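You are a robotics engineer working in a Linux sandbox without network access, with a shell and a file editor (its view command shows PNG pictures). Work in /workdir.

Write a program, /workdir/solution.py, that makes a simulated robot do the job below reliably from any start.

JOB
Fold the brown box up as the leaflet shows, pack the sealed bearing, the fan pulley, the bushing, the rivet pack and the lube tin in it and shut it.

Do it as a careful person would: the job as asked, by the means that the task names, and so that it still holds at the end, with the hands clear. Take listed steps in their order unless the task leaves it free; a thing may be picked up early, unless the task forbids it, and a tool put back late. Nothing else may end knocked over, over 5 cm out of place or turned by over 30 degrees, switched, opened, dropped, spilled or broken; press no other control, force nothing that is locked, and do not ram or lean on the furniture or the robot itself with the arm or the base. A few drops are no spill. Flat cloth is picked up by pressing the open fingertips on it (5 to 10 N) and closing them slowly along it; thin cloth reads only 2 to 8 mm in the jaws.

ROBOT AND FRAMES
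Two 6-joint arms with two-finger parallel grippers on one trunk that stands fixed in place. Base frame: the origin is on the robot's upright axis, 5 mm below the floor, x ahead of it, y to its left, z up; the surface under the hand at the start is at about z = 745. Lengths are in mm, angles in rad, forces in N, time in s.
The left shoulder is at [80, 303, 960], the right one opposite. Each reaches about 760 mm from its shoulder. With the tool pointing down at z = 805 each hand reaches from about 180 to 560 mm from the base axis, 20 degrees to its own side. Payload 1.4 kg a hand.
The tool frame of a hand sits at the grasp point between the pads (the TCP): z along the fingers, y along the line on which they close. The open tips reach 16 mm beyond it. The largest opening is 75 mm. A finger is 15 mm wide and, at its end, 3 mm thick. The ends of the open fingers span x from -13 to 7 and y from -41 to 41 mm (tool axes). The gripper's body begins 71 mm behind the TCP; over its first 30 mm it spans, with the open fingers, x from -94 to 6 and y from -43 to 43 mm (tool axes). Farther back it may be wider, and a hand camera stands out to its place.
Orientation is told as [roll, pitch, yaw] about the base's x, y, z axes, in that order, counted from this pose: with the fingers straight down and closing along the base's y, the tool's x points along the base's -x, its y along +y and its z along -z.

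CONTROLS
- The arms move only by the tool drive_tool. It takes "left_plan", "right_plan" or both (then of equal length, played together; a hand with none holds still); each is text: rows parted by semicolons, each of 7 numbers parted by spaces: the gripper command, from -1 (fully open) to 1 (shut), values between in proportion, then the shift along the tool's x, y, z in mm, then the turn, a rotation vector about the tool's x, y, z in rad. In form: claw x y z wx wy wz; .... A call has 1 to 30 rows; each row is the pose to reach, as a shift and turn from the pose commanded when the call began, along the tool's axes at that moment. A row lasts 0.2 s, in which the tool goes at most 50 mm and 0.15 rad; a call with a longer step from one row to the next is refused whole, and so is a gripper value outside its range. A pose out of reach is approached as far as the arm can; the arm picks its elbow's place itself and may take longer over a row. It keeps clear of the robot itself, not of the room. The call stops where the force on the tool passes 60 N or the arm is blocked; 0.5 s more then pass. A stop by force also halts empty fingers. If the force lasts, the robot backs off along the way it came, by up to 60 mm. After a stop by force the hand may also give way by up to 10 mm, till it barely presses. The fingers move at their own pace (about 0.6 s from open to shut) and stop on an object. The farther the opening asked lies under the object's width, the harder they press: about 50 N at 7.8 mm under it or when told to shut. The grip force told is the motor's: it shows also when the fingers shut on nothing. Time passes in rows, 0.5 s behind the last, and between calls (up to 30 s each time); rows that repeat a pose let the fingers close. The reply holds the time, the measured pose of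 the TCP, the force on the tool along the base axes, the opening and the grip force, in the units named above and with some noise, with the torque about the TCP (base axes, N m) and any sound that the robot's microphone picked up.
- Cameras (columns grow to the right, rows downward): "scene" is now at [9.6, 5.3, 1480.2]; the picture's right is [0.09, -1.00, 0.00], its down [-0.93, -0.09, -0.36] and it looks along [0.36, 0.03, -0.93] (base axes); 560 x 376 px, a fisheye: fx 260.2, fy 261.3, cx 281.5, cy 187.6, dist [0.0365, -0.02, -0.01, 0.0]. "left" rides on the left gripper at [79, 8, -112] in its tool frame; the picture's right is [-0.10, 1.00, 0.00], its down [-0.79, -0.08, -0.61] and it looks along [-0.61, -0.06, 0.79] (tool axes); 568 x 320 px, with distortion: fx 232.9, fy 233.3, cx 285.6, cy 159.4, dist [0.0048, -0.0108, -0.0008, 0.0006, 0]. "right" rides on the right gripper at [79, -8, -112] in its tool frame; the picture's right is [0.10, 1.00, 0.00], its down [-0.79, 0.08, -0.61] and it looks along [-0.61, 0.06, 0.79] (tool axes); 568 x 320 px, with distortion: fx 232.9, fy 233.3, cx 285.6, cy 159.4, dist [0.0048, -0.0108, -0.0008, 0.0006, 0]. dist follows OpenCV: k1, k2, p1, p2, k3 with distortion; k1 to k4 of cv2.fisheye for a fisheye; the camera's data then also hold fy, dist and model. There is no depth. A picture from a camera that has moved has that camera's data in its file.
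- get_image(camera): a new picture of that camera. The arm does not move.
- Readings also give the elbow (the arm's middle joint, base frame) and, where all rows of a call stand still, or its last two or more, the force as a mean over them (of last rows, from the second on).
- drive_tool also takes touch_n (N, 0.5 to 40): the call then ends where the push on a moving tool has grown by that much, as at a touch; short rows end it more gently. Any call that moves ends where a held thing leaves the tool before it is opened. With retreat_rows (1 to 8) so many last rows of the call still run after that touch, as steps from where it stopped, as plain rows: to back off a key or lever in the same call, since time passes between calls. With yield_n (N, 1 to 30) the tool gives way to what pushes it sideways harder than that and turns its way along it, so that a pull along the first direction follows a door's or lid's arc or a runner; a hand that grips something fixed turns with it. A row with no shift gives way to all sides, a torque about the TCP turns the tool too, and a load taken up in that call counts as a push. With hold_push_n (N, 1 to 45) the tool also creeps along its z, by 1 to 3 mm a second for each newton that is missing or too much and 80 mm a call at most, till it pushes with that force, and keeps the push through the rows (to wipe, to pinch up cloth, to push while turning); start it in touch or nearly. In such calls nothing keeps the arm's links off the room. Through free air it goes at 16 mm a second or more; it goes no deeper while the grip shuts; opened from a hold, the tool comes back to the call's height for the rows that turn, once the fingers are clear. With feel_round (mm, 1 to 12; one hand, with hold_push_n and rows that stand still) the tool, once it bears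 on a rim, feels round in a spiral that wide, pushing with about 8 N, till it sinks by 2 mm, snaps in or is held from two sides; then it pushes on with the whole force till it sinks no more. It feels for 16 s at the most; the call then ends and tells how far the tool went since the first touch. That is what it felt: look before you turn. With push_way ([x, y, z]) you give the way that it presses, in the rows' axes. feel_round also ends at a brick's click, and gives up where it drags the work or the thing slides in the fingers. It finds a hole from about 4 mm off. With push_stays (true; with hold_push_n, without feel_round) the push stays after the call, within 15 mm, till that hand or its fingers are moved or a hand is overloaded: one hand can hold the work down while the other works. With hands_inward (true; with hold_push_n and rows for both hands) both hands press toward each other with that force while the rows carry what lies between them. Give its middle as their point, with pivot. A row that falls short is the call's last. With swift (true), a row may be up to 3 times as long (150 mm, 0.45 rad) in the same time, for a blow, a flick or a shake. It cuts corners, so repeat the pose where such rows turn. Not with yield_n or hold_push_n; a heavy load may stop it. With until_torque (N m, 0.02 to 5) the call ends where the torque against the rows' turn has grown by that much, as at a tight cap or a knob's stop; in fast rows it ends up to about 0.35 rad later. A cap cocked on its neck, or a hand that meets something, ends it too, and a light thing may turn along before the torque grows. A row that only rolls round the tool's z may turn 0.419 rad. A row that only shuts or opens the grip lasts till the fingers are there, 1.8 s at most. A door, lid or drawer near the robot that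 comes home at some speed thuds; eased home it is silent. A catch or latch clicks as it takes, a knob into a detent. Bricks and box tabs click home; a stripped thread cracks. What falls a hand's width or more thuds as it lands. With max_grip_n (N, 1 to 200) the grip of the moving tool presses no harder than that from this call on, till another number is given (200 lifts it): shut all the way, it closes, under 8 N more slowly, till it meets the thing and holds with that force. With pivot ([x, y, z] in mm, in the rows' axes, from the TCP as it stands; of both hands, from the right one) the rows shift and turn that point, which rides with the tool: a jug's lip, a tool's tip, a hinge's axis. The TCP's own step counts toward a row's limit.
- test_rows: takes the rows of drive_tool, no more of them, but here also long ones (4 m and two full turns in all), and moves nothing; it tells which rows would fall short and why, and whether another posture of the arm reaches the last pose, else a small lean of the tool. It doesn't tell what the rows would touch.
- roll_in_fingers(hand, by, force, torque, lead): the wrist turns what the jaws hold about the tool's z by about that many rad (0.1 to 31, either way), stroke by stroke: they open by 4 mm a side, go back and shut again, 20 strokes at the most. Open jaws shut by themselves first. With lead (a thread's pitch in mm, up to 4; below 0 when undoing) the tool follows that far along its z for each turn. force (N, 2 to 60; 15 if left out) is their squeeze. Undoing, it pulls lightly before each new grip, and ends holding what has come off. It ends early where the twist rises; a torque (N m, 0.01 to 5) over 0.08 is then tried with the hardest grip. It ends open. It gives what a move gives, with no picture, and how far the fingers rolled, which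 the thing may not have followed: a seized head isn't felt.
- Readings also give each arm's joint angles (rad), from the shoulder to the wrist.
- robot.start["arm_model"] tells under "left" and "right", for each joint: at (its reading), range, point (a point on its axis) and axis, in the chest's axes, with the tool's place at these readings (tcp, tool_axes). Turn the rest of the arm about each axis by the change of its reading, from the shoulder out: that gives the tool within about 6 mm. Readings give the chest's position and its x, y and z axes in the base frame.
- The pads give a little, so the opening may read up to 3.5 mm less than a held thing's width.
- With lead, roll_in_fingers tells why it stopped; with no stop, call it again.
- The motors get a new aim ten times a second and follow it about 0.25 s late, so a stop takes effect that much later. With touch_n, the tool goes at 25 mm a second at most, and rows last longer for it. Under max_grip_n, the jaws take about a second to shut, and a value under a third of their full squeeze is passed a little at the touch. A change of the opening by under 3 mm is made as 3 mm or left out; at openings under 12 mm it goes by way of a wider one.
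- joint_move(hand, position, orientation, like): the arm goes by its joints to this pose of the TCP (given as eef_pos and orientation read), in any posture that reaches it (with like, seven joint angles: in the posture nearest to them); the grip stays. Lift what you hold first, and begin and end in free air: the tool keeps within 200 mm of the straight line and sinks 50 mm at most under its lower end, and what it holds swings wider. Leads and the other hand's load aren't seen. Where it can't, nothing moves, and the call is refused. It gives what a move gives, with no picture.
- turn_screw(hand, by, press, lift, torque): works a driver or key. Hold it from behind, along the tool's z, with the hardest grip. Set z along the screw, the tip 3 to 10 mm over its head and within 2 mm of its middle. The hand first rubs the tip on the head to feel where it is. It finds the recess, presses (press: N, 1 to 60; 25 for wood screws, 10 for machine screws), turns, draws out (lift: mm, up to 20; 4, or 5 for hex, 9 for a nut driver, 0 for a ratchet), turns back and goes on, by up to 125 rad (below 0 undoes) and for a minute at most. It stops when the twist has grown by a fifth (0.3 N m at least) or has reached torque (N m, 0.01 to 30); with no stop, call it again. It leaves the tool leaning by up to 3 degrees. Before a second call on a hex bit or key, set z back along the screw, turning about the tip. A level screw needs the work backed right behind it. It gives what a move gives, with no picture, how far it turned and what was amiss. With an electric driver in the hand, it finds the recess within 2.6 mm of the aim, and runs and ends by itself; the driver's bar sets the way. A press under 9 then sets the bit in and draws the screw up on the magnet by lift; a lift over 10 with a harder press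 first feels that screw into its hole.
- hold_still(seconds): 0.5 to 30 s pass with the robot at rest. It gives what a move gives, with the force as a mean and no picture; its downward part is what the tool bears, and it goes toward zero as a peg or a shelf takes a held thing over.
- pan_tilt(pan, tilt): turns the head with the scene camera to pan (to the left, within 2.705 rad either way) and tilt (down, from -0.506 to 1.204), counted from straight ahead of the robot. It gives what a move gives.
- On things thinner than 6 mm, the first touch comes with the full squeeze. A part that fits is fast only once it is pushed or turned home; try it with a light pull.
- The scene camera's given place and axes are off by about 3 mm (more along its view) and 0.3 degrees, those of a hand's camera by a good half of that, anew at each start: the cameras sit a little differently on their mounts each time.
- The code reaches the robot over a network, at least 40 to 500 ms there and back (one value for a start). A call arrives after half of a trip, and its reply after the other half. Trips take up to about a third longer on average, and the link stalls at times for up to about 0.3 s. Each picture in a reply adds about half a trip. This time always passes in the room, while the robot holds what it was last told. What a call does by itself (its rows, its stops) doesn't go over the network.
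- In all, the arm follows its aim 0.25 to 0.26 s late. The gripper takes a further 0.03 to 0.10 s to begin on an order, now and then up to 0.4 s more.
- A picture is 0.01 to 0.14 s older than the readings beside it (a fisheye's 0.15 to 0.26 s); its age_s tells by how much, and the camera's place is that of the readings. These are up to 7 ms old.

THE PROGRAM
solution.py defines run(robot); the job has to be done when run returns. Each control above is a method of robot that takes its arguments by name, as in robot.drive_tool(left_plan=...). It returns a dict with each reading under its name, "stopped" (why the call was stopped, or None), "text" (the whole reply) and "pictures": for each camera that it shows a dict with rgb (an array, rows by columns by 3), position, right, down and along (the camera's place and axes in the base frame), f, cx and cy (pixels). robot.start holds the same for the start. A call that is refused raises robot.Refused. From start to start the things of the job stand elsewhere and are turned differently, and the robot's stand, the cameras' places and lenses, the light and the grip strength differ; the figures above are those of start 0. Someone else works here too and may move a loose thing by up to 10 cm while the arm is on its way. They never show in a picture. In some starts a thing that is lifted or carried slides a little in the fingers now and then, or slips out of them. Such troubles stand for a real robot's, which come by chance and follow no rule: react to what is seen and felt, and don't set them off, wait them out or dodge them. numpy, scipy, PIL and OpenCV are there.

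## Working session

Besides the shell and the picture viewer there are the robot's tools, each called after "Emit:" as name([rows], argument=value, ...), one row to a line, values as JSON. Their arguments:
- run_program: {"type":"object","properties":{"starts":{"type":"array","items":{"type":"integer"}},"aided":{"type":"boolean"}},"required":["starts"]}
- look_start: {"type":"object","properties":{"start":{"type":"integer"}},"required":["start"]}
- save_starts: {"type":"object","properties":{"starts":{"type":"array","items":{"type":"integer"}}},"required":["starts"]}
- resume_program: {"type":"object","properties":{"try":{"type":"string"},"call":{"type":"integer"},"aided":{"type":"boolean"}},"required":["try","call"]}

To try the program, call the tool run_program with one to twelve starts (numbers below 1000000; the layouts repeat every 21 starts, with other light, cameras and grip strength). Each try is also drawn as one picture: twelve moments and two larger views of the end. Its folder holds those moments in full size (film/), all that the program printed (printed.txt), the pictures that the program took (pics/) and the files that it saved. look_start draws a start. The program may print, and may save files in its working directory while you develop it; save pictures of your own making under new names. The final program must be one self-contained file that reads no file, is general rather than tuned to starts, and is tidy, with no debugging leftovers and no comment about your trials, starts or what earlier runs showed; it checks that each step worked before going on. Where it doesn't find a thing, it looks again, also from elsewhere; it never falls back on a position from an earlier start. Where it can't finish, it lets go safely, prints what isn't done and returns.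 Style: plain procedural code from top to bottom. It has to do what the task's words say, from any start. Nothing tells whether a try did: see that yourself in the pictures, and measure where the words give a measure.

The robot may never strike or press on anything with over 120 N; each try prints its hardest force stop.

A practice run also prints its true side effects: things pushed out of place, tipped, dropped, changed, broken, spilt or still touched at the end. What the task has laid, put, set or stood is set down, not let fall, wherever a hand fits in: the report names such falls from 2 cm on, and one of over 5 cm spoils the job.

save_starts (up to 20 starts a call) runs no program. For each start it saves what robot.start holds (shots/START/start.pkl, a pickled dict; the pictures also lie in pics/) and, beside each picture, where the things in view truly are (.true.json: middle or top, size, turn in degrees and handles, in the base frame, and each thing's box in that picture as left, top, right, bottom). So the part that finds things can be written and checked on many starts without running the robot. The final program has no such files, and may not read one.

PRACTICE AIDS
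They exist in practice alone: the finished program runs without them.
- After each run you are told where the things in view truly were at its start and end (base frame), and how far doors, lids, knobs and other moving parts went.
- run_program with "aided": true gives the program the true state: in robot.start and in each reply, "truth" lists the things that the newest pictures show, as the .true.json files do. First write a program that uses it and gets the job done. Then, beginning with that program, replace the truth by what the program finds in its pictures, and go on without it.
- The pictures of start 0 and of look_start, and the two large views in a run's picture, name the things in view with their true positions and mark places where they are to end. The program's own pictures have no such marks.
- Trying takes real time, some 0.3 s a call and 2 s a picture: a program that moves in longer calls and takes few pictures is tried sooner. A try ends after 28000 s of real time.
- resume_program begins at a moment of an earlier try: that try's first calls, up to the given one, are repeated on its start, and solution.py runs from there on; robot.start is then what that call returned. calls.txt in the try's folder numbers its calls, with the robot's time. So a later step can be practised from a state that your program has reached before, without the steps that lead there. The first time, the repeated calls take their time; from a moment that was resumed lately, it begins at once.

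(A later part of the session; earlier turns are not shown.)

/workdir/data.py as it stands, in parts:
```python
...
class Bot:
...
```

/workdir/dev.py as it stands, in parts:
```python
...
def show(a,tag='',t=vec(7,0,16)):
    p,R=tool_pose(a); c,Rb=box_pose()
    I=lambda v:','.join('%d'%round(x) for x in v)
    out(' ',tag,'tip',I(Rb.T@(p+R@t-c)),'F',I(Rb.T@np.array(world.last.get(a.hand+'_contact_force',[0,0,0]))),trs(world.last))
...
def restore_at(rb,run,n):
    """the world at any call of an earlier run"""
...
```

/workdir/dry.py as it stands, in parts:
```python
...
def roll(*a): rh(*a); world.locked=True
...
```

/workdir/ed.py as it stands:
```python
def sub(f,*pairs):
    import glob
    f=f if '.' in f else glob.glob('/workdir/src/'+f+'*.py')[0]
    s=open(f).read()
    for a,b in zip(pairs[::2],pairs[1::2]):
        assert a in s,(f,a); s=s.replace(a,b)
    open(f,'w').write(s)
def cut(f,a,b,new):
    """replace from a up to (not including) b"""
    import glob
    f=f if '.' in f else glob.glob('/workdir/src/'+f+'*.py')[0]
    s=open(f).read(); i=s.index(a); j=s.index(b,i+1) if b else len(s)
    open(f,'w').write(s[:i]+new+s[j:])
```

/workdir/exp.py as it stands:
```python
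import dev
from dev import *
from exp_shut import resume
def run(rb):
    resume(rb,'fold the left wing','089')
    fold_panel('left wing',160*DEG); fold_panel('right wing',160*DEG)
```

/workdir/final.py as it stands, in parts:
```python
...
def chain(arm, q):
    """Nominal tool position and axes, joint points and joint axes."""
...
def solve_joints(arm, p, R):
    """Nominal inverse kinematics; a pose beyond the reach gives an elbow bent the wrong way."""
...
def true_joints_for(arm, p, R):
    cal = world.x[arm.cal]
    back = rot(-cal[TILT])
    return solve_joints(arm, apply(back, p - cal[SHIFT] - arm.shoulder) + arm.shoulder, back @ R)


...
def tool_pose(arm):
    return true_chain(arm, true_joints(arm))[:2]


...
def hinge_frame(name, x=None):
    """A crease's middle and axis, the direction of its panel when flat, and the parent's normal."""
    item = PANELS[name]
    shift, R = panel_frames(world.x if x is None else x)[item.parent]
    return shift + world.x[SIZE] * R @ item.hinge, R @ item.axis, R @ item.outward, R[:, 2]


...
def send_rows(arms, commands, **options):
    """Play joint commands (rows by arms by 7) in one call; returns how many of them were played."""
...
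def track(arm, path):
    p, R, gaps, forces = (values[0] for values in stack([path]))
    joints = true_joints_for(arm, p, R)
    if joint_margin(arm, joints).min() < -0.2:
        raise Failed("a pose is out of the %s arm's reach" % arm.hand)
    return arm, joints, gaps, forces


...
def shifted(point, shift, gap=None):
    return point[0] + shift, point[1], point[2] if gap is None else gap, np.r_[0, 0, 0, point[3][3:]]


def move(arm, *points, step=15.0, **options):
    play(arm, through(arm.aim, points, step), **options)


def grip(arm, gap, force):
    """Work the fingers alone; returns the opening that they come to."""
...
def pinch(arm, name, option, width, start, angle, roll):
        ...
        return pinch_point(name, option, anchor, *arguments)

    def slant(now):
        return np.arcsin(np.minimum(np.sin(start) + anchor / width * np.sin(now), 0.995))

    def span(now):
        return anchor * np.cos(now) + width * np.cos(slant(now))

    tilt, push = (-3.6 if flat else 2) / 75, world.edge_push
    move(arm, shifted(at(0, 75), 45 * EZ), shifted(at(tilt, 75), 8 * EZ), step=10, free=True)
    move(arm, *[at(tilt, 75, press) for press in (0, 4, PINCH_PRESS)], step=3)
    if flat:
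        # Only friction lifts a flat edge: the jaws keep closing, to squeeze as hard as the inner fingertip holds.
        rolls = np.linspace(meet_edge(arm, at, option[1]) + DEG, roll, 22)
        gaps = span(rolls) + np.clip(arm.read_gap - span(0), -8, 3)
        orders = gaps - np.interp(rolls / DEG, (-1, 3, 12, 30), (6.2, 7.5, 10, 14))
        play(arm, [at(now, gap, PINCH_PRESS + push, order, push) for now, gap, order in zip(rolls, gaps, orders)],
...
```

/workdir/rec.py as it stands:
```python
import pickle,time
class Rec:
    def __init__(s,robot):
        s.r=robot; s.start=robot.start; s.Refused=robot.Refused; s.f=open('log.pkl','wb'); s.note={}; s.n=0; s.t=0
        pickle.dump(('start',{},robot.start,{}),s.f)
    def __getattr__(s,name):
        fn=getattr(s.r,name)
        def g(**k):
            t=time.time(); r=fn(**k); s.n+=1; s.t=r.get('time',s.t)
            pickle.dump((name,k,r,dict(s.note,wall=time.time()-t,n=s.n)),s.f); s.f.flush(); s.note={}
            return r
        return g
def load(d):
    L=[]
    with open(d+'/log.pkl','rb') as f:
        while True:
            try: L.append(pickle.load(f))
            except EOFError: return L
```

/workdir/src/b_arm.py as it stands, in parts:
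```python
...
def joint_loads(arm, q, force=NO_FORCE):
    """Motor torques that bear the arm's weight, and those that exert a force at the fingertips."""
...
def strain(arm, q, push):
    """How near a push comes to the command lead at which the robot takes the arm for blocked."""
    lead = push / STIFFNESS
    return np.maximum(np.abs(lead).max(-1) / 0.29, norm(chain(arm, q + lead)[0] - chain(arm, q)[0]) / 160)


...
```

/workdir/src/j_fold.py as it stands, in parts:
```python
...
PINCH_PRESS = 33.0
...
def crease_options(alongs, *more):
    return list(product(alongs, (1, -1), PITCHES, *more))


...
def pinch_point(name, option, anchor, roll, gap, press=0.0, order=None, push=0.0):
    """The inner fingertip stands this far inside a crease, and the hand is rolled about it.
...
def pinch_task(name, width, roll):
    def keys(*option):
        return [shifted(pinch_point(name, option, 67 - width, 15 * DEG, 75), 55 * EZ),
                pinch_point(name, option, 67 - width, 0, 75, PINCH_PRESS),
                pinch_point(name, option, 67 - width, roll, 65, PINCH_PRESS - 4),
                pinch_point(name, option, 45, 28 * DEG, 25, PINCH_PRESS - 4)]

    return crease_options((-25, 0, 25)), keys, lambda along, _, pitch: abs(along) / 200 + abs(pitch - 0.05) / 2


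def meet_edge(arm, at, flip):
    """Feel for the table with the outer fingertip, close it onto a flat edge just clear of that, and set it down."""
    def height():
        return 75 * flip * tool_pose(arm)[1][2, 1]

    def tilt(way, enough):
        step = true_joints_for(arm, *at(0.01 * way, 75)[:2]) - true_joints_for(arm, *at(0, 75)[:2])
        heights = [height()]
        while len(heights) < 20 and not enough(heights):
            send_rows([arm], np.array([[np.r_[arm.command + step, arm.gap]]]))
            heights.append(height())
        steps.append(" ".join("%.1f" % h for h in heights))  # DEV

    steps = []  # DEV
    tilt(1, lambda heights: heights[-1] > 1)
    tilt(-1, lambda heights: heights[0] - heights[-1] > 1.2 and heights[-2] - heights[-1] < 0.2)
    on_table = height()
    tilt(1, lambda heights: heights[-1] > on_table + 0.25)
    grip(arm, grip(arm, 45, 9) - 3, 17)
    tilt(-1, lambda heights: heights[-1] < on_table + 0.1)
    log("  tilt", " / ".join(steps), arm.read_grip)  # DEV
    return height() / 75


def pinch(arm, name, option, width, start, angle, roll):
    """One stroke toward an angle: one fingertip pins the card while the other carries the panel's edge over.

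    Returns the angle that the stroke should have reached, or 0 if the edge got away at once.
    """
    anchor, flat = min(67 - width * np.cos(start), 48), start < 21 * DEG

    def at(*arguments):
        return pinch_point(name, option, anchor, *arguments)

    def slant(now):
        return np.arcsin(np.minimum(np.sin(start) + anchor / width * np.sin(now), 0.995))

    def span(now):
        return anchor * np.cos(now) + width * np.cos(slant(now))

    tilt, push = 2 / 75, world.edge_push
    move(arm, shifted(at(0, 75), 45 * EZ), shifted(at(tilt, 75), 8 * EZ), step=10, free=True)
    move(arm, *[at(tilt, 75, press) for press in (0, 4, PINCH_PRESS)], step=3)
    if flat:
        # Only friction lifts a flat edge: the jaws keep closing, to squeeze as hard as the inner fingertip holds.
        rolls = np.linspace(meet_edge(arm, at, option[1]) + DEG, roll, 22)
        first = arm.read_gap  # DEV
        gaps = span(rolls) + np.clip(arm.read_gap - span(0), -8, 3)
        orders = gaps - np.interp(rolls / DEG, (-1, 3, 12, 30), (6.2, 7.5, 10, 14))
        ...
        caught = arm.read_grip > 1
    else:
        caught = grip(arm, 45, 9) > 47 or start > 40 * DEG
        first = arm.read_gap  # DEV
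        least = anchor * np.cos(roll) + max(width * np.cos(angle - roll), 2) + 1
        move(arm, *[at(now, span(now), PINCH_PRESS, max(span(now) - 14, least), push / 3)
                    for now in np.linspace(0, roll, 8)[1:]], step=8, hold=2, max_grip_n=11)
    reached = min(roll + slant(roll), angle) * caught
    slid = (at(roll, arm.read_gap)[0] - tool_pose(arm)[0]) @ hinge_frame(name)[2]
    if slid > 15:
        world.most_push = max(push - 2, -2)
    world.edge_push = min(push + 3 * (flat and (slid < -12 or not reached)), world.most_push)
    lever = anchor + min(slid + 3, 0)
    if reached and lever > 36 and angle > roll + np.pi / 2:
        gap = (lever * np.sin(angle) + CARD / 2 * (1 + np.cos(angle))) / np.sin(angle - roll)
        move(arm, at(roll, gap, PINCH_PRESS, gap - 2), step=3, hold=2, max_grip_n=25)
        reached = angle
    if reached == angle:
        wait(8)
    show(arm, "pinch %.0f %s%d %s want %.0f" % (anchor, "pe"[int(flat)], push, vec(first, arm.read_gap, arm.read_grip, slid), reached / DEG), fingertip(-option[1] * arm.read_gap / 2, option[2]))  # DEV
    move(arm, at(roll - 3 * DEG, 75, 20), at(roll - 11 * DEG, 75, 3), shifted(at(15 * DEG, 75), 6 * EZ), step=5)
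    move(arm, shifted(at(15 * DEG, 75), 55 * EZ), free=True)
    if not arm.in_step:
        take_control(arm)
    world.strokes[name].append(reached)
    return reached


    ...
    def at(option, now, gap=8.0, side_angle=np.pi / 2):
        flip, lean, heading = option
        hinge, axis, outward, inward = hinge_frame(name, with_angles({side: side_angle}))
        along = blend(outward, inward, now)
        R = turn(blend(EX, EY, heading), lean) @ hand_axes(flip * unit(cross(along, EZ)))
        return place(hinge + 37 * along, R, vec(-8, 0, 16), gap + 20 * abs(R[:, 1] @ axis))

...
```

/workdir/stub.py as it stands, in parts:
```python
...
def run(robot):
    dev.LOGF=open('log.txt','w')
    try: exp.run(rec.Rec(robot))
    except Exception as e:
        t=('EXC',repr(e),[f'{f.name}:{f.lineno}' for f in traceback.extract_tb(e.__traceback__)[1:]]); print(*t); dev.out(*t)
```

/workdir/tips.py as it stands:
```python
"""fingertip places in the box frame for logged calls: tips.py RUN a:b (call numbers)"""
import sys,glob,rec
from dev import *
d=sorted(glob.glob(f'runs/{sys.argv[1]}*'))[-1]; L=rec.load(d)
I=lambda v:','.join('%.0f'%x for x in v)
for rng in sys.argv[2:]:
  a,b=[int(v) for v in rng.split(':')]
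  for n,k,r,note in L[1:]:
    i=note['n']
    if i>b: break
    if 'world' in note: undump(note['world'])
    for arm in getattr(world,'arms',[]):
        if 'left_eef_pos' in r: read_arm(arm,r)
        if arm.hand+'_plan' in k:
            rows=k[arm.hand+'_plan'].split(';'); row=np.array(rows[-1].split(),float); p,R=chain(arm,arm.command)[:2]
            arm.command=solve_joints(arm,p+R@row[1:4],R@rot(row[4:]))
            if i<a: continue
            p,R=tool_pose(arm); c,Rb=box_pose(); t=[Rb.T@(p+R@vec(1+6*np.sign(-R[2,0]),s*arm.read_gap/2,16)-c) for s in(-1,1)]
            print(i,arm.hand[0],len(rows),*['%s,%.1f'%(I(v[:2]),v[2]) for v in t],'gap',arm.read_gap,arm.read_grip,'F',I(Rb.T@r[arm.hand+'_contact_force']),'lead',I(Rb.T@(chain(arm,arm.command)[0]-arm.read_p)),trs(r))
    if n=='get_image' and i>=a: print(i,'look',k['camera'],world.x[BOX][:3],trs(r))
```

```bash
cd /workdir && cat > zs.py <<'E'
"""outer/inner tip heights through meet_edge: zs.py RUN a:b"""
import sys,subprocess,re
t=subprocess.run(['python','tips.py',*sys.argv[1:]],capture_output=True,text=True).stdout
line=[]
for l in t.split('\n'):
    w=l.split()
    if len(w)<8 or w[1]=='look': continue
    a,b=w[3].split(','),w[4].split(',')
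    if int(w[2])>12 and line: print(w[0],' '.join(line),'=>',w[6],w[7]); line=[]
    elif w[2]=='1': line.append(f'{b[2]}/{a[2]}')
    elif w[2]=='5': line.append(f'[{b[2]}/{a[2]} x{a[0]} g{w[6]} {w[7]}]')
    else: line=[f'x{a[0]}',f'{b[2]}/{a[2]}']
E
OMP_NUM_THREADS=1 python zs.py 091_start57 672:804;  OMP_NUM_THREADS=1 python zs.py 089_start61 60:180
```

```text
689 x74 6.1/2.4 5.9/2.1 3.3/0.4 2.9/0.5 2.3/0.2 1.7/0.8 1.1/0.6 2.4/2.1 1.2/1.4 -0.1/0.3 -0.0/0.3 0.9/0.5 1.7/0.6 [0.1/0.6 x73 g59.6 6.4] [-0.2/0.5 x73 g58.2 9.2] => 37.4 0.0
728 x74 5.2/1.6 2.5/-0.8 3.1/0.1 2.5/-0.1 2.5/0.6 2.3/1.0 1.4/0.9 1.1/1.4 0.5/1.6 -1.0/0.9 -1.2/1.3 -2.1/0.9 -2.9/0.5 -3.8/0.0 -4.1/-0.1 -4.3/0.3 -4.7/0.1 -4.5/0.8 -4.5/1.3 -4.6/1.7 -3.0/3.1 -3.4/2.6 -3.4/2.3 [-3.1/0.2 x89 g60.4 7.3] [-3.1/0.1 x90 g59.2 9.3] -3.3/-0.1 -2.9/0.2 -2.8/0.4 -3.4/-0.0 -2.8/0.6 -4.2/-0.4 -5.0/-0.5 -5.4/-0.5 => 38.2 0.1
756 x68 5.0/1.8 3.0/-0.1 3.5/0.9 2.5/0.4 1.0/-0.2 0.9/0.2 1.1/0.7 -0.3/0.7 -1.2/0.9 -2.6/0.2 -2.4/0.7 -3.4/0.2 -3.8/-0.1 -3.4/0.1 -3.2/0.5 -3.3/0.2 -2.6/0.4 [-3.1/0.2 x69 g70.2 5.6] [-3.1/0.2 x69 g69.2 11.1] -2.5/0.6 -3.5/-0.4 -4.1/-0.7 => 47.0 0.3
774 x68 2.0/0.3 -0.4/-1.5 -0.4/-1.3 -1.8/-1.5 -1.4/-0.8 -2.8/-1.2 -2.3/-0.7 -0.8/0.6 -0.8/0.8 -0.3/0.9 [-1.3/0.8 x67 g67.6 7.9] [-1.5/0.6 x67 g67.4 14.2] => 45.6 0.1
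800 x63 2.1/0.5 0.2/-1.1 0.2/-1.0 -0.6/-1.3 -1.0/-1.3 -1.5/-0.6 -2.0/-0.3 -2.4/0.1 -2.9/0.1 -4.7/-1.2 -5.3/-1.5 -5.5/-1.5 -2.6/1.3 -3.1/0.5 [-2.6/0.5 x66 g72.6 7.9] [-2.6/0.5 x67 g71.8 11.6] -4.6/-1.3 -5.0/-1.6 -5.0/-1.5 -5.6/-1.6 => 48.8 5.4
67 x-80 0.4/3.3 0.4/3.2 0.4/3.1 0.6/3.2 [0.3/3.0 x-81 g67.2 9.2] [0.3/3.0 x-81 g66.9 15.9] => 52.4 16.8
79 x-73 0.4/3.1 0.2/2.9 0.1/2.9 0.7/3.1 [0.5/3.0 x-75 g66.0 12.6] [0.4/2.9 x-75 g66.0 12.3] => 45.8 14.4
110 x-60 77.8/59.0 => 75.0 0.1
124 x-182 62.1/61.7 => 16.1 0.0
131 x-92 23.9/26.3 [22.8/23.1 x-103 g2.3 39.0] => 2.3 28.4
134 x-151 90.8/98.0 => 75.0 0.0
146 x156 2.1/-1.3 3.2/0.3 [3.3/0.1 x145 g58.0 6.8] [2.0/-1.3 x144 g57.5 15.6] => 43.7 9.6
156 x145 2.6/-0.9 4.0/0.9 [2.5/-0.9 x133 g59.3 13.0] [2.0/-1.4 x132 g59.1 16.5] => 53.1 0.1
161 [11.8/39.8 x139 g59.1 0.0] [66.4/91.4 x124 g59.1 0.0] => 59.1 0.1
176 x156 4.8/1.6 2.8/-0.7 4.0/0.9 4.2/1.8 [3.3/0.1 x143 g62.6 7.2] [2.2/-1.0 x144 g62.1 14.6] => 41.6 11.8
```

```bash
cd /workdir && cat > /tmp/e.py <<'E'
from ed import *
cut('j_fold','def meet_edge','def pinch(arm','''def meet_edge(arm, at, flip):
    """Close the outer fingertip onto a flat edge, just clear of the table, and set it down; returns the roll."""
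    def height():
        return 75 * flip * tool_pose(arm)[1][2, 1]

    def tilt_to(goal):
        way = np.sign(goal - height())
        step = true_joints_for(arm, *at(0.01 * way, 75)[:2]) - true_joints_for(arm, *at(0, 75)[:2])
        steps.append("%.1f" % height())  # DEV
        for _ in range(12):
            if way * (goal - height()) > 0:
                send_rows([arm], np.array([[np.r_[arm.command + step, arm.gap]]]))
                steps.append(".")  # DEV

    steps = []  # DEV
    tilt_to(min(height(), -2.2))
    on_table = height()
    for _ in range(3):
        tilt_to(height() + 0.25)
        gap = grip(arm, 45, 9)
        steps.append("[%.1f]" % gap)  # DEV
        if grip(arm, gap - 3, 17) > gap - 0.65:             # the edge is a harder stop than friction is
            break
    tilt_to(min(height(), on_table + 0.1))
    log("  tilt", "".join(steps) + "%.1f" % height(), arm.read_grip)  # DEV
    return height() / 75


''')
sub('j_fold','''    tilt, push = 2 / 75, world.edge_push''','''    tilt, push = (-3.6 if flat else 2) / 75, world.edge_push''',
'''    return crease_options((-25, 0, 25)), keys, lambda along, _, pitch: abs(along) / 200 + abs(pitch - 0.05) / 2''',
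'''    options = list(product((-25, 0, 25), (1, -1), vec(2, 10, 20) * DEG))
    return options, keys, lambda along, _, pitch: abs(along) / 200 + pitch / 2''')
E
PYTHONPATH=. python /tmp/e.py
```

```text
(no output)
```

Emit:
resume_program(try="089_start57", call=478, aided=true)

```text
start 57: the program ran to its end; ended at 1257 s after 132 calls; force stops 0; side effects: none; picture: runs/092_start57/film.png
truly, at the start (base frame, mm): brown box middle [367.0, -94.0, 750.0], turned 7.0 degrees; sealed bearing middle [460.0, -346.0, 756.0], turned -154.0 degrees; brown box inside top [366.0, -92.0, 751.0], turned 7.0 degrees; fan pulley middle [272.0, -416.0, 760.0], turned -136.0 degrees; bushing middle [373.0, -340.0, 757.0], turned -68.0 degrees; rivet pack middle [647.0, 275.0, 759.0], turned 47.0 degrees; lube tin middle [457.0, 294.0, 758.0], turned 128.0 degrees; brown box front wall middle [380.0, -209.0, 750.0], turned to -0.0 degrees (shut 90.0, open 0.0); brown box wall top middle [383.0, -236.0, 750.0], turned to -0.0 degrees (shut 90.0, open 0.0); brown box left front ear middle [256.0, -225.0, 750.0], turned to -0.0 degrees (shut 90.0, open 0.0); brown box inner wall middle [386.0, -263.0, 750.0], turned to 0.0 degrees (shut 90.0, open 0.0); brown box left side middle [242.0, -109.0, 750.0], turned to 0.0 degrees (shut 90.0, open 0.0); brown box lid flap middle [327.0, 236.0, 750.0], turned to 0.0 degrees (shut 90.0, open 0.0); brown box right front ear middle [505.0, -196.0, 750.0], turned to -0.0 degrees (shut 90.0, open 0.0); brown box right side middle [491.0, -79.0, 750.0], turned to 0.0 degrees (shut 90.0, open 0.0); brown box back wall middle [353.0, 21.0, 750.0], turned to -0.0 degrees (shut 90.0, open 0.0)
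truly, at the end (base frame, mm): brown box middle [385.0, -118.0, 750.0], turned 5.0 degrees; sealed bearing middle [462.0, -474.0, 756.0], turned 163.0 degrees; brown box inside top [385.0, -116.0, 751.0], turned 5.0 degrees; fan pulley middle [272.0, -416.0, 760.0], turned -136.0 degrees; bushing middle [362.0, -475.0, 757.0], turned -68.0 degrees; rivet pack middle [647.0, 275.0, 759.0], turned 47.0 degrees; lube tin middle [484.0, 450.0, 758.0], turned -22.0 degrees; brown box wall top middle [392.0, -206.0, 798.0], turned to 80.2 degrees (shut 90.0, open 0.0); brown box lid flap middle [358.0, 214.0, 750.0], turned to 0.2 degrees (shut 90.0, open 0.0); brown box left side middle [283.0, -126.0, 774.0], turned to 89.0 degrees (shut 90.0, open 0.0); brown box front wall middle [392.0, -209.0, 774.0], turned to 89.5 degrees (shut 90.0, open 0.0); brown box left lid wing middle [270.0, 103.0, 768.0], turned to 92.8 degrees (shut 90.0, open 0.0); brown box inner wall middle [392.0, -202.0, 775.0], turned to 98.8 degrees (shut 90.0, open 0.0); brown box lid middle [366.0, 108.0, 750.0], turned to 0.0 degrees (shut 90.0, open 0.0); brown box left back ear middle [303.0, -35.0, 774.0], turned to 88.7 degrees (shut 90.0, open 0.0); brown box right lid wing middle [480.0, 120.0, 758.0], turned to 24.9 degrees (shut 90.0, open 0.0)
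truly, parts that move: brown box front wall turns from 90 (shut) to 0 (open) degrees: -0 at the start, -0 to 89.5 on the way, 89.5 at the end; brown box wall top turns from 90 (shut) to 0 (open) degrees: -0 at the start, -0 to 80.3 on the way, 80.2 at the end; brown box left front ear turns from 90 (shut) to 0 (open) degrees: -0 at the start, -0 to 89.6 on the way, 89.6 at the end; brown box inner wall turns from 90 (shut) to 0 (open) degrees: 0 at the start, 0 to 98.8 on the way, 98.8 at the end; brown box left side turns from 90 (shut) to 0 (open) degrees: 0 at the start, 0 to 89 on the way, 89 at the end; brown box lid flap turns from 90 (shut) to 0 (open) degrees: 0 at the start, 0 to 0.2 on the way, 0.2 at the end; brown box right front ear turns from 90 (shut) to 0 (open) degrees: -0 at the start, -0 to -0 on the way, -0 at the end; brown box right side turns from 90 (shut) to 0 (open) degrees: 0 at the start, 0 to 88.9 on the way, 88.8 at the end
plan fold the left wing l [0.0,1.0,0.0] [] 0.4
L481 0.94 Ls88 Rs89 Lfe90 Rfe90 Lbe88 Rbe90 F86 T82 I98 @436,-92,-7 err12,-4,-5,0
tilt -1.5....-2.2....[68.2]-1.9..[60.4]-1.8....-2.5 4.8
 pinch 28 e11 [58.4 38.4 0. -15. ] want 0 tip -85,244,2 F -9,1,13 Lbe=89 Ls=89 Lw=8 Rbe=89 T=80 box=(425,-89,750,-8,0)
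L506 0.93 Lw7
tilt -2.1....-2.6....[73.0]-1.8..[60.4]-2.2....-2.8 0.1
 pinch 28 e11 [57.6 38.2 2.5 -16.5] want 58 tip -86,242,2 F -9,1,14 Lw=45 box=(428,-91,750,-10,0)
L531 0.81 Lw25(19) @444,-96,-8 err16,-4,-5,2
 pinch 31 p11 [64.4 49. 6.8 -4.9] want 87 tip -71,241,3 F -5,0,19 Lw=74 Rs=89
L539 0.80 Lw41(36)
 pinch 38 p11 [67.2 14.2 0.1 -1.4] want 160 tip -63,239,2 F -3,2,21 Lw=157
L549 0.81 Lw94
L553 0.95 Rs89 F86(90) I98
slide [410. -120. -3.]
choose slide the box l [0.0,0.0,-1.0,0.2] 0.99
L563 0.94 @418,-111,-2
plan fold the right wing l [-25.0,1.0,0.0] [] 0.59
L566 0.88 err12,-2,-5,0
tilt -1.8..-2.6...[59.2]-3.3-3.3 15.0
 pinch 28 e11 [59. 39.6 0. -10.8] want 0 tip 80,252,1 F 9,-2,14 Lw=93 Rw=6 box=(402,-111,750,-2,0)
L580 0.91 Lfe90 Rw3(6) @409,-111,-2
tilt -3.1-3.1...[61.6]-3.7-3.7 14.6
 pinch 28 e11 [61.4 40.2 3.9 -10. ] want 56 tip 79,262,1 F 10,-1,16 Lfe=90 Rw=43 box=(395,-113,750,1,0)
L592 0.91 Rw21(18) @404,-115,1
tilt -2.8-2.8.[64.8]-3.9..[59.6]-3.4-3.4 14.7
 pinch 30 e11 [59.4 33.2 19.4 -11.4] want 80 tip 78,262,3 F 10,-2,18 Rw=55 box=(387,-117,750,4,0)
L606 0.91 Rw29(25) @395,-118,4
```

```bash
cd /workdir && sed -n '/^def joint_loads/,/^def true_chain/p' src/b_arm.py; grep -n "FRICTION\|STIFFNESS =" src/b_arm.py | head; cat > t13.py <<'E'
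from dev import *
import dev
from data import Bot
for run,n,name,hand,option in (('089_start57',481,'left wing',0,(0,1,2*DEG)),('089_start57',1029,'right wing',0,(-25,1,2*DEG)),('089_start61',59,'left side',1,(0,1,10*DEG)),('089_start61',140,'right side',1,(0,-1,2*DEG))):
    restore_at(Bot({}),run,n); a=[x for x in world.arms if x.hand==('left','right')[hand]][0]
    print(name,world.x[POSE])
    for press,push in ((33,0),(36,3),(44,11)):
        P=[pinch_point(name,option,28,r*DEG,60,press,None,push) for r in (-2,5,12,20,31)]
        _,q,g,f=track(a,P); w,pu=joint_loads(a,q,f); print(' ',press,push,'strain',strain(a,q,pu).round(2).tolist(),'wrist',pu[:,3].round(1),pu[:,4].round(1))
E
OMP_NUM_THREADS=1 python t13.py; OMP_NUM_THREADS=1 python tips.py 092_start57 482:483 493:503 566:577
```

```text
def joint_loads(arm, q, force=NO_FORCE):
    """Motor torques that bear the arm's weight, and those that exert a force at the fingertips."""
    p, R, points, axes = chain(arm, q)
    centres = (points[..., [1, 1, 2, 5, 5, 5], :] + points[..., [1, 2, 3, 5, 5, 5], :]) / 2
    centres[..., 5, :] += R @ vec(12, 0, 45)
    outer = np.triu(np.ones((6, 6))) * LINK_MASS
    weight = 9.81e-3 * cross(axes, outer @ centres - outer.sum(1)[:, None] * points)[..., 2]
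    contact = (p + apply(R, force[..., 3:]))[..., None, :]
    return weight, 1e-3 * dot(cross(axes, contact - points), force[..., None, :3])


def strain(arm, q, push):
    """How near a push comes to the command lead at which the robot takes the arm for blocked."""
    lead = push / STIFFNESS
    return np.maximum(np.abs(lead).max(-1) / 0.29, norm(chain(arm, q + lead)[0] - chain(arm, q)[0]) / 160)


def joint_error(cal, torque):
    """True minus read joint angles."""
    return cal[..., ZERO] + cal[..., FLEX] * torque + cal[..., LASH] * np.tanh(torque / LASH_TORQUE)


def true_chain(arm, q, cal=None):
8:STIFFNESS = vec(80, 80, 80, 10, 10, 10)                 # N m per rad of command lead
9:FRICTION = vec(7, 5, 9, 13, 17, 12) * 1e-3              # lead that sets an unloaded joint moving
10:LOAD_FRICTION = vec(2, 2.4, 2.2, 12, 12, 12) * 1e-3     # more lead per N m of load
left wing [437.3 -90.8  -0.1]
  33 0 strain [0.73, 0.58, 0.48, 0.61, 1.15] wrist [ 1.5  0.4 -0.6 -1.8 -3.3] [1.  1.2 1.3 1.4 1.4]
  36 3 strain [0.65, 0.51, 0.52, 0.93, 1.5] wrist [ 0.9 -0.3 -1.4 -2.7 -4.3] [1.2 1.4 1.5 1.6 1.5]
  44 11 strain [0.62, 0.76, 1.24, 1.76, 2.42] wrist [-0.8 -2.2 -3.6 -5.1 -7. ] [1.8 1.9 2.  2.  1.9]
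right wing [ 404.5 -118.    -0. ]
  33 0 strain [0.64, 0.68, 0.78, 0.92, 1.11] wrist [-1.8 -0.8  0.1  1.2  2.5] [-0.7 -1.  -1.2 -1.5 -1.9]
  36 3 strain [0.77, 0.84, 0.96, 1.12, 1.34] wrist [-1.2 -0.2  0.8  2.   3.4] [-1.  -1.3 -1.5 -1.9 -2.2]
  44 11 strain [1.12, 1.26, 1.43, 1.63, 1.95] wrist [0.3 1.5 2.8 4.1 5.7] [-1.7 -2.  -2.4 -2.7 -3.1]
left side [ 443.4 -208.9   -0.5]
  33 0 strain [0.61, 0.51, 0.47, 0.54, 0.99] wrist [ 0.6  0.  -0.7 -1.6 -2.9] [-1.3 -0.7 -0.2  0.4  1.1]
  36 3 strain [0.56, 0.5, 0.5, 0.78, 1.28] wrist [ 0.2 -0.5 -1.3 -2.3 -3.7] [-1.  -0.3  0.3  0.9  1.5]
  44 11 strain [0.57, 0.62, 0.98, 1.42, 2.03] wrist [-0.8 -1.8 -2.9 -4.1 -5.9] [-0.1  0.6  1.3  2.   2.7]
right side [ 388.4 -160.9   -0.2]
  33 0 strain [0.62, 0.65, 0.73, 0.85, 1.02] wrist [-1.8 -0.9 -0.1  0.8  2. ] [-0.5 -0.8 -1.2 -1.6 -2.2]
  36 3 strain [0.73, 0.8, 0.9, 1.04, 1.22] wrist [-1.3 -0.3  0.6  1.5  2.7] [-0.8 -1.2 -1.6 -2.  -2.6]
  44 11 strain [1.07, 1.2, 1.35, 1.52, 1.72] wrist [0.  1.2 2.3 3.4 4.7] [-1.7 -2.1 -2.6 -3.2 -3.8]
482 l 7 -61,234,15.6 -136,230,11.1 gap 75.0 0.1 F 2,1,2 lead -12,9,-15 Lbe=89 Ls=89 Rbe=89 T=80 box=(424,-88,750,-7,0)
483 l 8 -79,237,-2.5 -154,235,-4.0 gap 75.0 0.1 F 2,1,25 lead -106,41,-35 
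493 l 5 -81,238,-2.6 -148,235,-4.3 gap 67.0 9.8 F 2,1,26 lead -108,41,-35 
494 l 1 -81,238,-2.8 -146,235,-4.5 gap 65.2 0.8 F -1,0,27 lead -108,41,-34 
495 l 1 -81,238,-2.7 -146,235,-4.0 gap 65.2 1.3 F -0,1,26 lead -108,40,-34 
496 l 5 -81,238,-2.8 -141,236,-4.3 gap 60.4 9.4 F 1,-0,25 lead -110,40,-34 
497 l 5 -81,238,-2.8 -141,236,-4.3 gap 60.4 14.9 F 1,1,26 lead -110,40,-34 
498 l 1 -81,238,-2.8 -141,236,-4.4 gap 60.4 14.4 F 2,-1,24 lead -111,40,-34 
499 l 1 -81,238,-2.9 -141,235,-4.4 gap 60.4 14.9 F 2,-1,27 lead -111,41,-35 
500 l 1 -81,238,-2.9 -142,236,-4.6 gap 60.4 14.3 F 5,-0,28 lead -112,41,-36 
501 l 1 -83,238,-2.7 -141,236,-4.7 gap 58.4 4.8 F 6,-1,27 lead -111,41,-37 
502 l 25 -86,238,1.8 -118,237,23.0 gap 38.4 0.0 F -9,1,13 lead 42,9,-54 Lw=8
503 l 9 -60,232,15.6 -133,229,33.4 gap 75.0 0.1 F 3,0,-1 lead -3,8,-5 Rs=89
566 look left [ 418.  -111.4  745.3] Lw=93 box=(404,-110,750,-3,0)
567 l 9 65,259,11.4 140,260,6.6 gap 75.0 0.1 F -5,1,0 lead -13,17,-21 
568 l 8 75,256,0.8 150,258,-1.0 gap 75.0 0.0 F -1,0,30 lead -34,15,-113 
569 l 1 75,257,0.6 150,258,-1.6 gap 75.0 0.0 F -3,-0,30 lead -34,15,-113 
570 l 1 75,257,0.3 149,258,-2.3 gap 75.0 0.0 F -3,1,31 lead -34,15,-113 
571 l 1 74,257,0.4 149,258,-2.4 gap 75.0 0.0 F -1,-1,30 lead -34,15,-113 
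572 l 1 73,257,-0.5 148,259,-3.0 gap 75.0 0.1 F 2,-2,30 lead -33,14,-112 
573 l 1 73,257,-0.5 148,259,-2.3 gap 75.0 0.0 F 2,-0,30 lead -32,14,-111 
574 l 5 73,257,-0.2 132,259,-3.1 gap 59.2 14.2 F 0,-1,31 lead -25,14,-111 
575 l 5 74,256,0.4 133,258,-2.2 gap 59.0 15.0 F -1,-0,32 lead -26,15,-112 
576 l 26 79,255,0.9 113,256,21.7 gap 39.6 0.0 F 9,-3,14 lead -133,54,-78 Rw=6
577 l 10 69,263,11.5 141,265,31.4 gap 75.0 0.0 F -4,1,1 lead -17,17,-22 box=(399,-110,750,-1,0)
```

```bash
cd /workdir && cat > /tmp/e.py <<'E'
from ed import *
sub('j_fold','''def pinch(arm, name, option, width, start, angle, roll):''','''def land(arm, at, roll, outward):
    """Press a fingertip down on its spot, anew if it comes down beside it; returns how far outward it stands."""
    aside = np.zeros(3)
    for again in (False, True):
        if again:
            move(arm, at(roll, 75, 4))
        move(arm, shifted(at(roll, 75), 30 * EZ + aside), shifted(at(roll, 75), 8 * EZ + aside), step=10, free=True)
        move(arm, *[(p + aside, *others) for p, *others in (at(roll, 75, press) for press in (0, 4, 22))],
             at(roll, 75, PINCH_PRESS), step=3)
        miss = -lag(arm, arm.aim) @ outward
        world.landings = getattr(world, "landings", "") * again + " %d" % round(miss)  # DEV
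        if -3 < miss < 5:
            break
        aside = -0.8 * np.clip(miss, -15, 15) * outward
    return miss


def pinch(arm, name, option, width, start, angle, roll):''',
'''    tilt, push = (-3.6 if flat else 2) / 75, world.edge_push
    move(arm, shifted(at(0, 75), 45 * EZ), shifted(at(tilt, 75), 8 * EZ), step=10, free=True)
    move(arm, *[at(tilt, 75, press) for press in (0, 4, PINCH_PRESS)], step=3)
''','''    outward, push = hinge_frame(name)[2], world.edge_push
    landed = land(arm, at, (-3.6 if flat else 2) / 75, outward)
''','''    slid = (at(roll, arm.read_gap)[0] - tool_pose(arm)[0]) @ hinge_frame(name)[2]
    if slid > 15:''','''    slid = lag(arm, at(roll, arm.read_gap)) @ outward + landed
    if slid > 15:''','''    lever = anchor + min(slid + 3, 0)''','''    lever = anchor + min(slid - landed + 3, 0)''',
'''show(arm, "pinch %.0f %s%d %s want %.0f" % (anchor,''','''show(arm, "pinch%s, %.0f %s%d %s want %.0f" % (world.landings, anchor,''')
E
PYTHONPATH=. python /tmp/e.py; grep -n "45 \* EZ" src/j_fold.py
```

```text
257:    move(arm, shifted(arm.aim, 45 * EZ, 75))
```

```bash
cd /workdir && cat > /tmp/e.py <<'E'
from ed import *
sub('j_fold','shifted(at(roll, 75), 30 * EZ + aside)','shifted(at(roll, 75), 45 * EZ + aside)',
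'(flat and (slid < -12 or not reached))','(flat and arm.in_step and (slid < -9 or not reached))')
E
PYTHONPATH=. python /tmp/e.py; cat > t14.py <<'E'
from dev import *
from data import Bot
import rec
restore_at(Bot({}),'089_start61',155); a=[x for x in world.arms if x.hand=='right'][0]
L=rec.load('runs/089_start61'); k=[x for x in L[1:] if x[3]['n']==156][0]
p,R=chain(a,a.command)[:2]; np.set_printoptions(precision=2)
for r in k[1]['right_plan'].split(';'):
    row=np.array(r.split(),float); print(round(37.5*(1-row[0])),(p+R@row[1:4]).round(),solve_joints(a,p+R@row[1:4],R@rot(row[4:])))
print(k[2]['text'][:100],[x[2]['time'] for x in L[1:] if x[3]['n']==155])
E
OMP_NUM_THREADS=1 python t14.py; grep -a -c "passed its limit" runs/0[678]*/log.txt | grep -v ":0"
```

```text
55 [ 443. -189.  659.] [ 0.34  1.26  1.18  0.92  1.48 -0.97]
53 [ 408. -185.  655.] [ 0.36  1.27  1.24  0.95  1.45 -0.94]
53 [ 400. -187.  658.] [ 0.37  1.24  1.29  0.93  1.46 -0.93]
52 [ 392. -188.  661.] [ 0.37  1.21  1.34  0.91  1.46 -0.92]
51 [ 384. -190.  664.] [ 0.38  1.18  1.39  0.9   1.47 -0.91]
51 [ 376. -191.  667.] [ 0.38  1.16  1.44  0.88  1.47 -0.9 ]
50 [ 368. -193.  669.] [ 0.39  1.14  1.49  0.86  1.48 -0.89]
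49 [ 361. -195.  671.] [ 0.4   1.11  1.53  0.84  1.48 -0.88]
49 [ 355. -196.  673.] [ 0.4   1.09  1.58  0.82  1.49 -0.87]
48 [ 349. -197.  675.] [ 0.41  1.07  1.62  0.79  1.5  -0.86]
47 [ 346. -198.  677.] [ 0.42  1.04  1.65  0.77  1.51 -0.85]
46 [ 344. -199.  680.] [ 0.42  1.02  1.69  0.75  1.52 -0.84]
46 [ 342. -201.  682.] [ 0.43  1.    1.72  0.72  1.54 -0.84]
45 [ 340. -202.  683.] [ 0.44  0.98  1.75  0.69  1.55 -0.83]
44 [ 338. -203.  685.] [ 0.44  0.96  1.79  0.66  1.57 -0.82]
43 [ 337. -204.  686.] [ 0.45  0.94  1.82  0.64  1.58 -0.82]
43 [ 336. -205.  687.] [ 0.46  0.92  1.85  0.61  1.6  -0.81]
42 [ 334. -206.  687.] [ 0.47  0.91  1.88  0.57  1.61 -0.81]
41 [ 333. -206.  688.] [ 0.47  0.89  1.91  0.54  1.63 -0.81]
40 [ 332. -207.  688.] [ 0.48  0.88  1.94  0.51  1.65 -0.8 ]
39 [ 332. -208.  687.] [ 0.49  0.87  1.96  0.48  1.66 -0.8 ]
38 [ 331. -209.  687.] [ 0.5   0.86  1.99  0.45  1.68 -0.8 ]
37 [ 331. -210.  687.] [ 0.51  0.85  2.02  0.41  1.7  -0.8 ]
37 [ 331. -210.  687.] [ 0.51  0.85  2.02  0.41  1.7  -0.8 ]
37 [ 331. -210.  687.] [ 0.51  0.85  2.02  0.41  1.7  -0.8 ]
time: 351.5
left_eef_pos: [199.9, 324.5, 960.9]
left_orientation: [0.012, -0.117, 0.072]
left_contac [346.6]
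runs/069_start44/log.txt:4
runs/069_start52/log.txt:2
runs/089_start57/log.txt:2
runs/089_start61/log.txt:4
```

```bash
cd /workdir && cp exp_full.py exp.py && cat exp.py && cat stub.py && ls && wc -l src/*.py && cat src/k_run.py
```

```text
import dev
from dev import *
def run(rb): dev.run(rb); checkpoint('end')
import sys,traceback
sys.path.insert(0,'/workdir')
import rec, exp, dev
def run(robot):
    dev.LOGF=open('log.txt','w')
    try: exp.run(rec.Rec(robot))
    except Exception as e:
        t=('EXC',repr(e),[f'{f.name}:{f.lineno}' for f in traceback.extract_tb(e.__traceback__)[1:]]); print(*t); dev.out(*t)
__pycache__
brief.py
build.py
cal0.py
cal1.py
data.py
dev.py
dry.py
dry_a.txt
dry_b.txt
ed.py
ev2.pkl
ev2.py
evparts.py
evsurvey.py
exp.py
exp_edge.py
exp_full.py
exp_lid.py
exp_shut.py
final.py
flat0.py
geo.py
kin.py
lg.py
mkparts.py
mksurvey.py
mkworlds.py
mont.py
old
parts.pkl
parts.py
pics
rec.py
relook.py
runs
shots
solution.py
src
start0
strokes.py
stub.py
survey.pkl
sync.py
t1.py
t10.py
t11.py
t12.py
t13.py
t14.py
t2.py
t3.py
t4.py
t5.py
t6.py
t7.py
t8.py
t9.py
tab.py
tips.py
top.py
v
worlds
zs.py
    77 src/a_base.py
   135 src/b_arm.py
   113 src/c_box.py
   171 src/d_room.py
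   250 src/e_move.py
   273 src/f_see.py
   227 src/g_find.py
   241 src/g_look.py
   321 src/h_carry.py
   216 src/i_work.py
   551 src/j_fold.py
   104 src/k_run.py
  2679 total
# ---------------------------------------------------------------- the job

def let_go():
    """Set down what a hand still holds, and take both hands out of the way."""
    for arm in sorted(world.arms, key=lambda arm: arm.read_gap):
        if not at_rest(arm):
            arm.aim, held, arm.load = here(arm), arm.load and arm.read_gap > 20, None
            if held:
                move(arm, shifted(arm.aim, (table_height() + 20 - arm.aim[0][2]) * EZ), step=5)
            grip(arm, min(arm.read_gap + 16, 75) if held else 75, 20)
            backs = [shifted(arm.aim, 45 * EZ - length * arm.aim[1][:, 2]) for length in (20, 60)]
            if arm.aim[0][2] < table_height() + 150:
                move(arm, max(backs, key=lambda point: min(joint_margin(arm, true_joints_for(arm, *point[:2])), 0.1)))
    doubt_all()
    for arm in sorted(world.arms, key=lambda arm: -arm.read_p[2]):
        rest(arm)


def achieve(what, done, action, tries=6):
    """Repeat an action till it is seen to have worked."""
    for _ in range(tries):
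        if done():
            return
        checkpoint(what)  # DEV
        try:
            action()
        except Failed as trouble:
            print("%s: %s" % (what, trouble))
            log("TROUBLE", trouble)  # DEV
            let_go()
            take_stock()
    if not done():
        raise Failed("could not " + what)


def fold(name, least, action, tries=6):
    achieve("fold the " + name, lambda: angle_of(name) > least * DEG, action, tries)


def fold_tray():
    world.work_pose[0] = 410
    for name in sorted(WALLS[:2], key=lambda name: -plan_hands(pinch_task(name, 48, 31 * DEG), None, (), [])[0]):
        fold(name, 72, lambda: fold_panel(name, 142 * DEG))
    for name in FRONT_EARS:
        fold(name, 70, lambda: fold_ear(name, 147 * DEG))
    for name in ("left back ear", "right back ear"):
        fold(name, 76, lambda: fold_ear(name, (110 if angle_of(name) < 40 * DEG else 162) * DEG))


def fold_front():
    world.work_pose[0] = 435
    fold("front wall", 30, lambda: raise_front() if angle_of(*FRONT) > 10 * DEG else lift_inner_wall(), 16)
    achieve("lock the inner wall", lambda: world.locked and angle_of("front wall") > 75 * DEG, roll_hem, 9)


def fold_lid():
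    for name in ("left wing", "right wing"):
        fold(name, 84, lambda: fold_panel(name, 160 * DEG))
    fold("flap", 48, lambda: fold_panel("flap", 100 * DEG))
    achieve("lift the lid", lambda: angle_of("back wall", "lid") > 14 * DEG, lift_lid)
    achieve("raise the back wall", lambda: angle_of("back wall", "lid") > 42 * DEG, raise_back)


def pack(name):
    """Take a part one move toward its place in the box, which is slid aside if it stands in the way."""
    if not plan_packing(world.parts[name])[1]:
        middle = [(box_point(0, 0, CARD / 2), heading, 0) for heading in HEADINGS]
        place_box([grasp_task(middle, 15 * DEG, 60)], lambda: GOOD_RATING * bool(plan_packing(world.parts[name])[1]))
    action, plan = plan_packing(world.parts[name])
    if not plan:
        raise Failed("no hand gets at the " + name)
    log("pack", name, plan[0].hand[0], *[vec(*o) for o in plan[1:3]]) if action is transfer else log("drag", name, plan[0].hand[0], vec(*plan[1]))  # DEV
    action(world.parts[name], *plan)
    take_stock()


def pack_parts():
    world.work_pose += vec(-10, -20 * world.front_arm.side, 20 * DEG * world.front_arm.side)
    place_for_shutting(3)
    world.tray_ready = True
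    for name in sorted(PARTS, key=lambda name: (name != "bushing",
                                                -norm(world.parts[name].centre - world.front_arm.shoulder))):
        achieve("pack the " + name, lambda: name in world.packed, lambda: pack(name), 9)


def shut_box():
    achieve("shut the lid", lambda: angle_of("back wall", "lid") > 170 * DEG, shut_lid)


def run(robot):
    begin(robot)
    steps = [("finding the things", survey), ("folding the sides and ears", fold_tray),
             ("folding the front wall", fold_front), ("folding the back wall and lid", fold_lid),
             ("packing the parts", pack_parts), ("shutting the box", shut_box)]
    try:
        while steps:
            steps[0][1]()
            steps.pop(0)
    except (Failed, robot.Refused) as trouble:
        print("Stopped, %s. Not done: %s." % (trouble, ", ".join(name for name, _ in steps)))
        try:
            let_go()
        except (Failed, robot.Refused) as more:
            print("The hands are not fully clear:", more)
```

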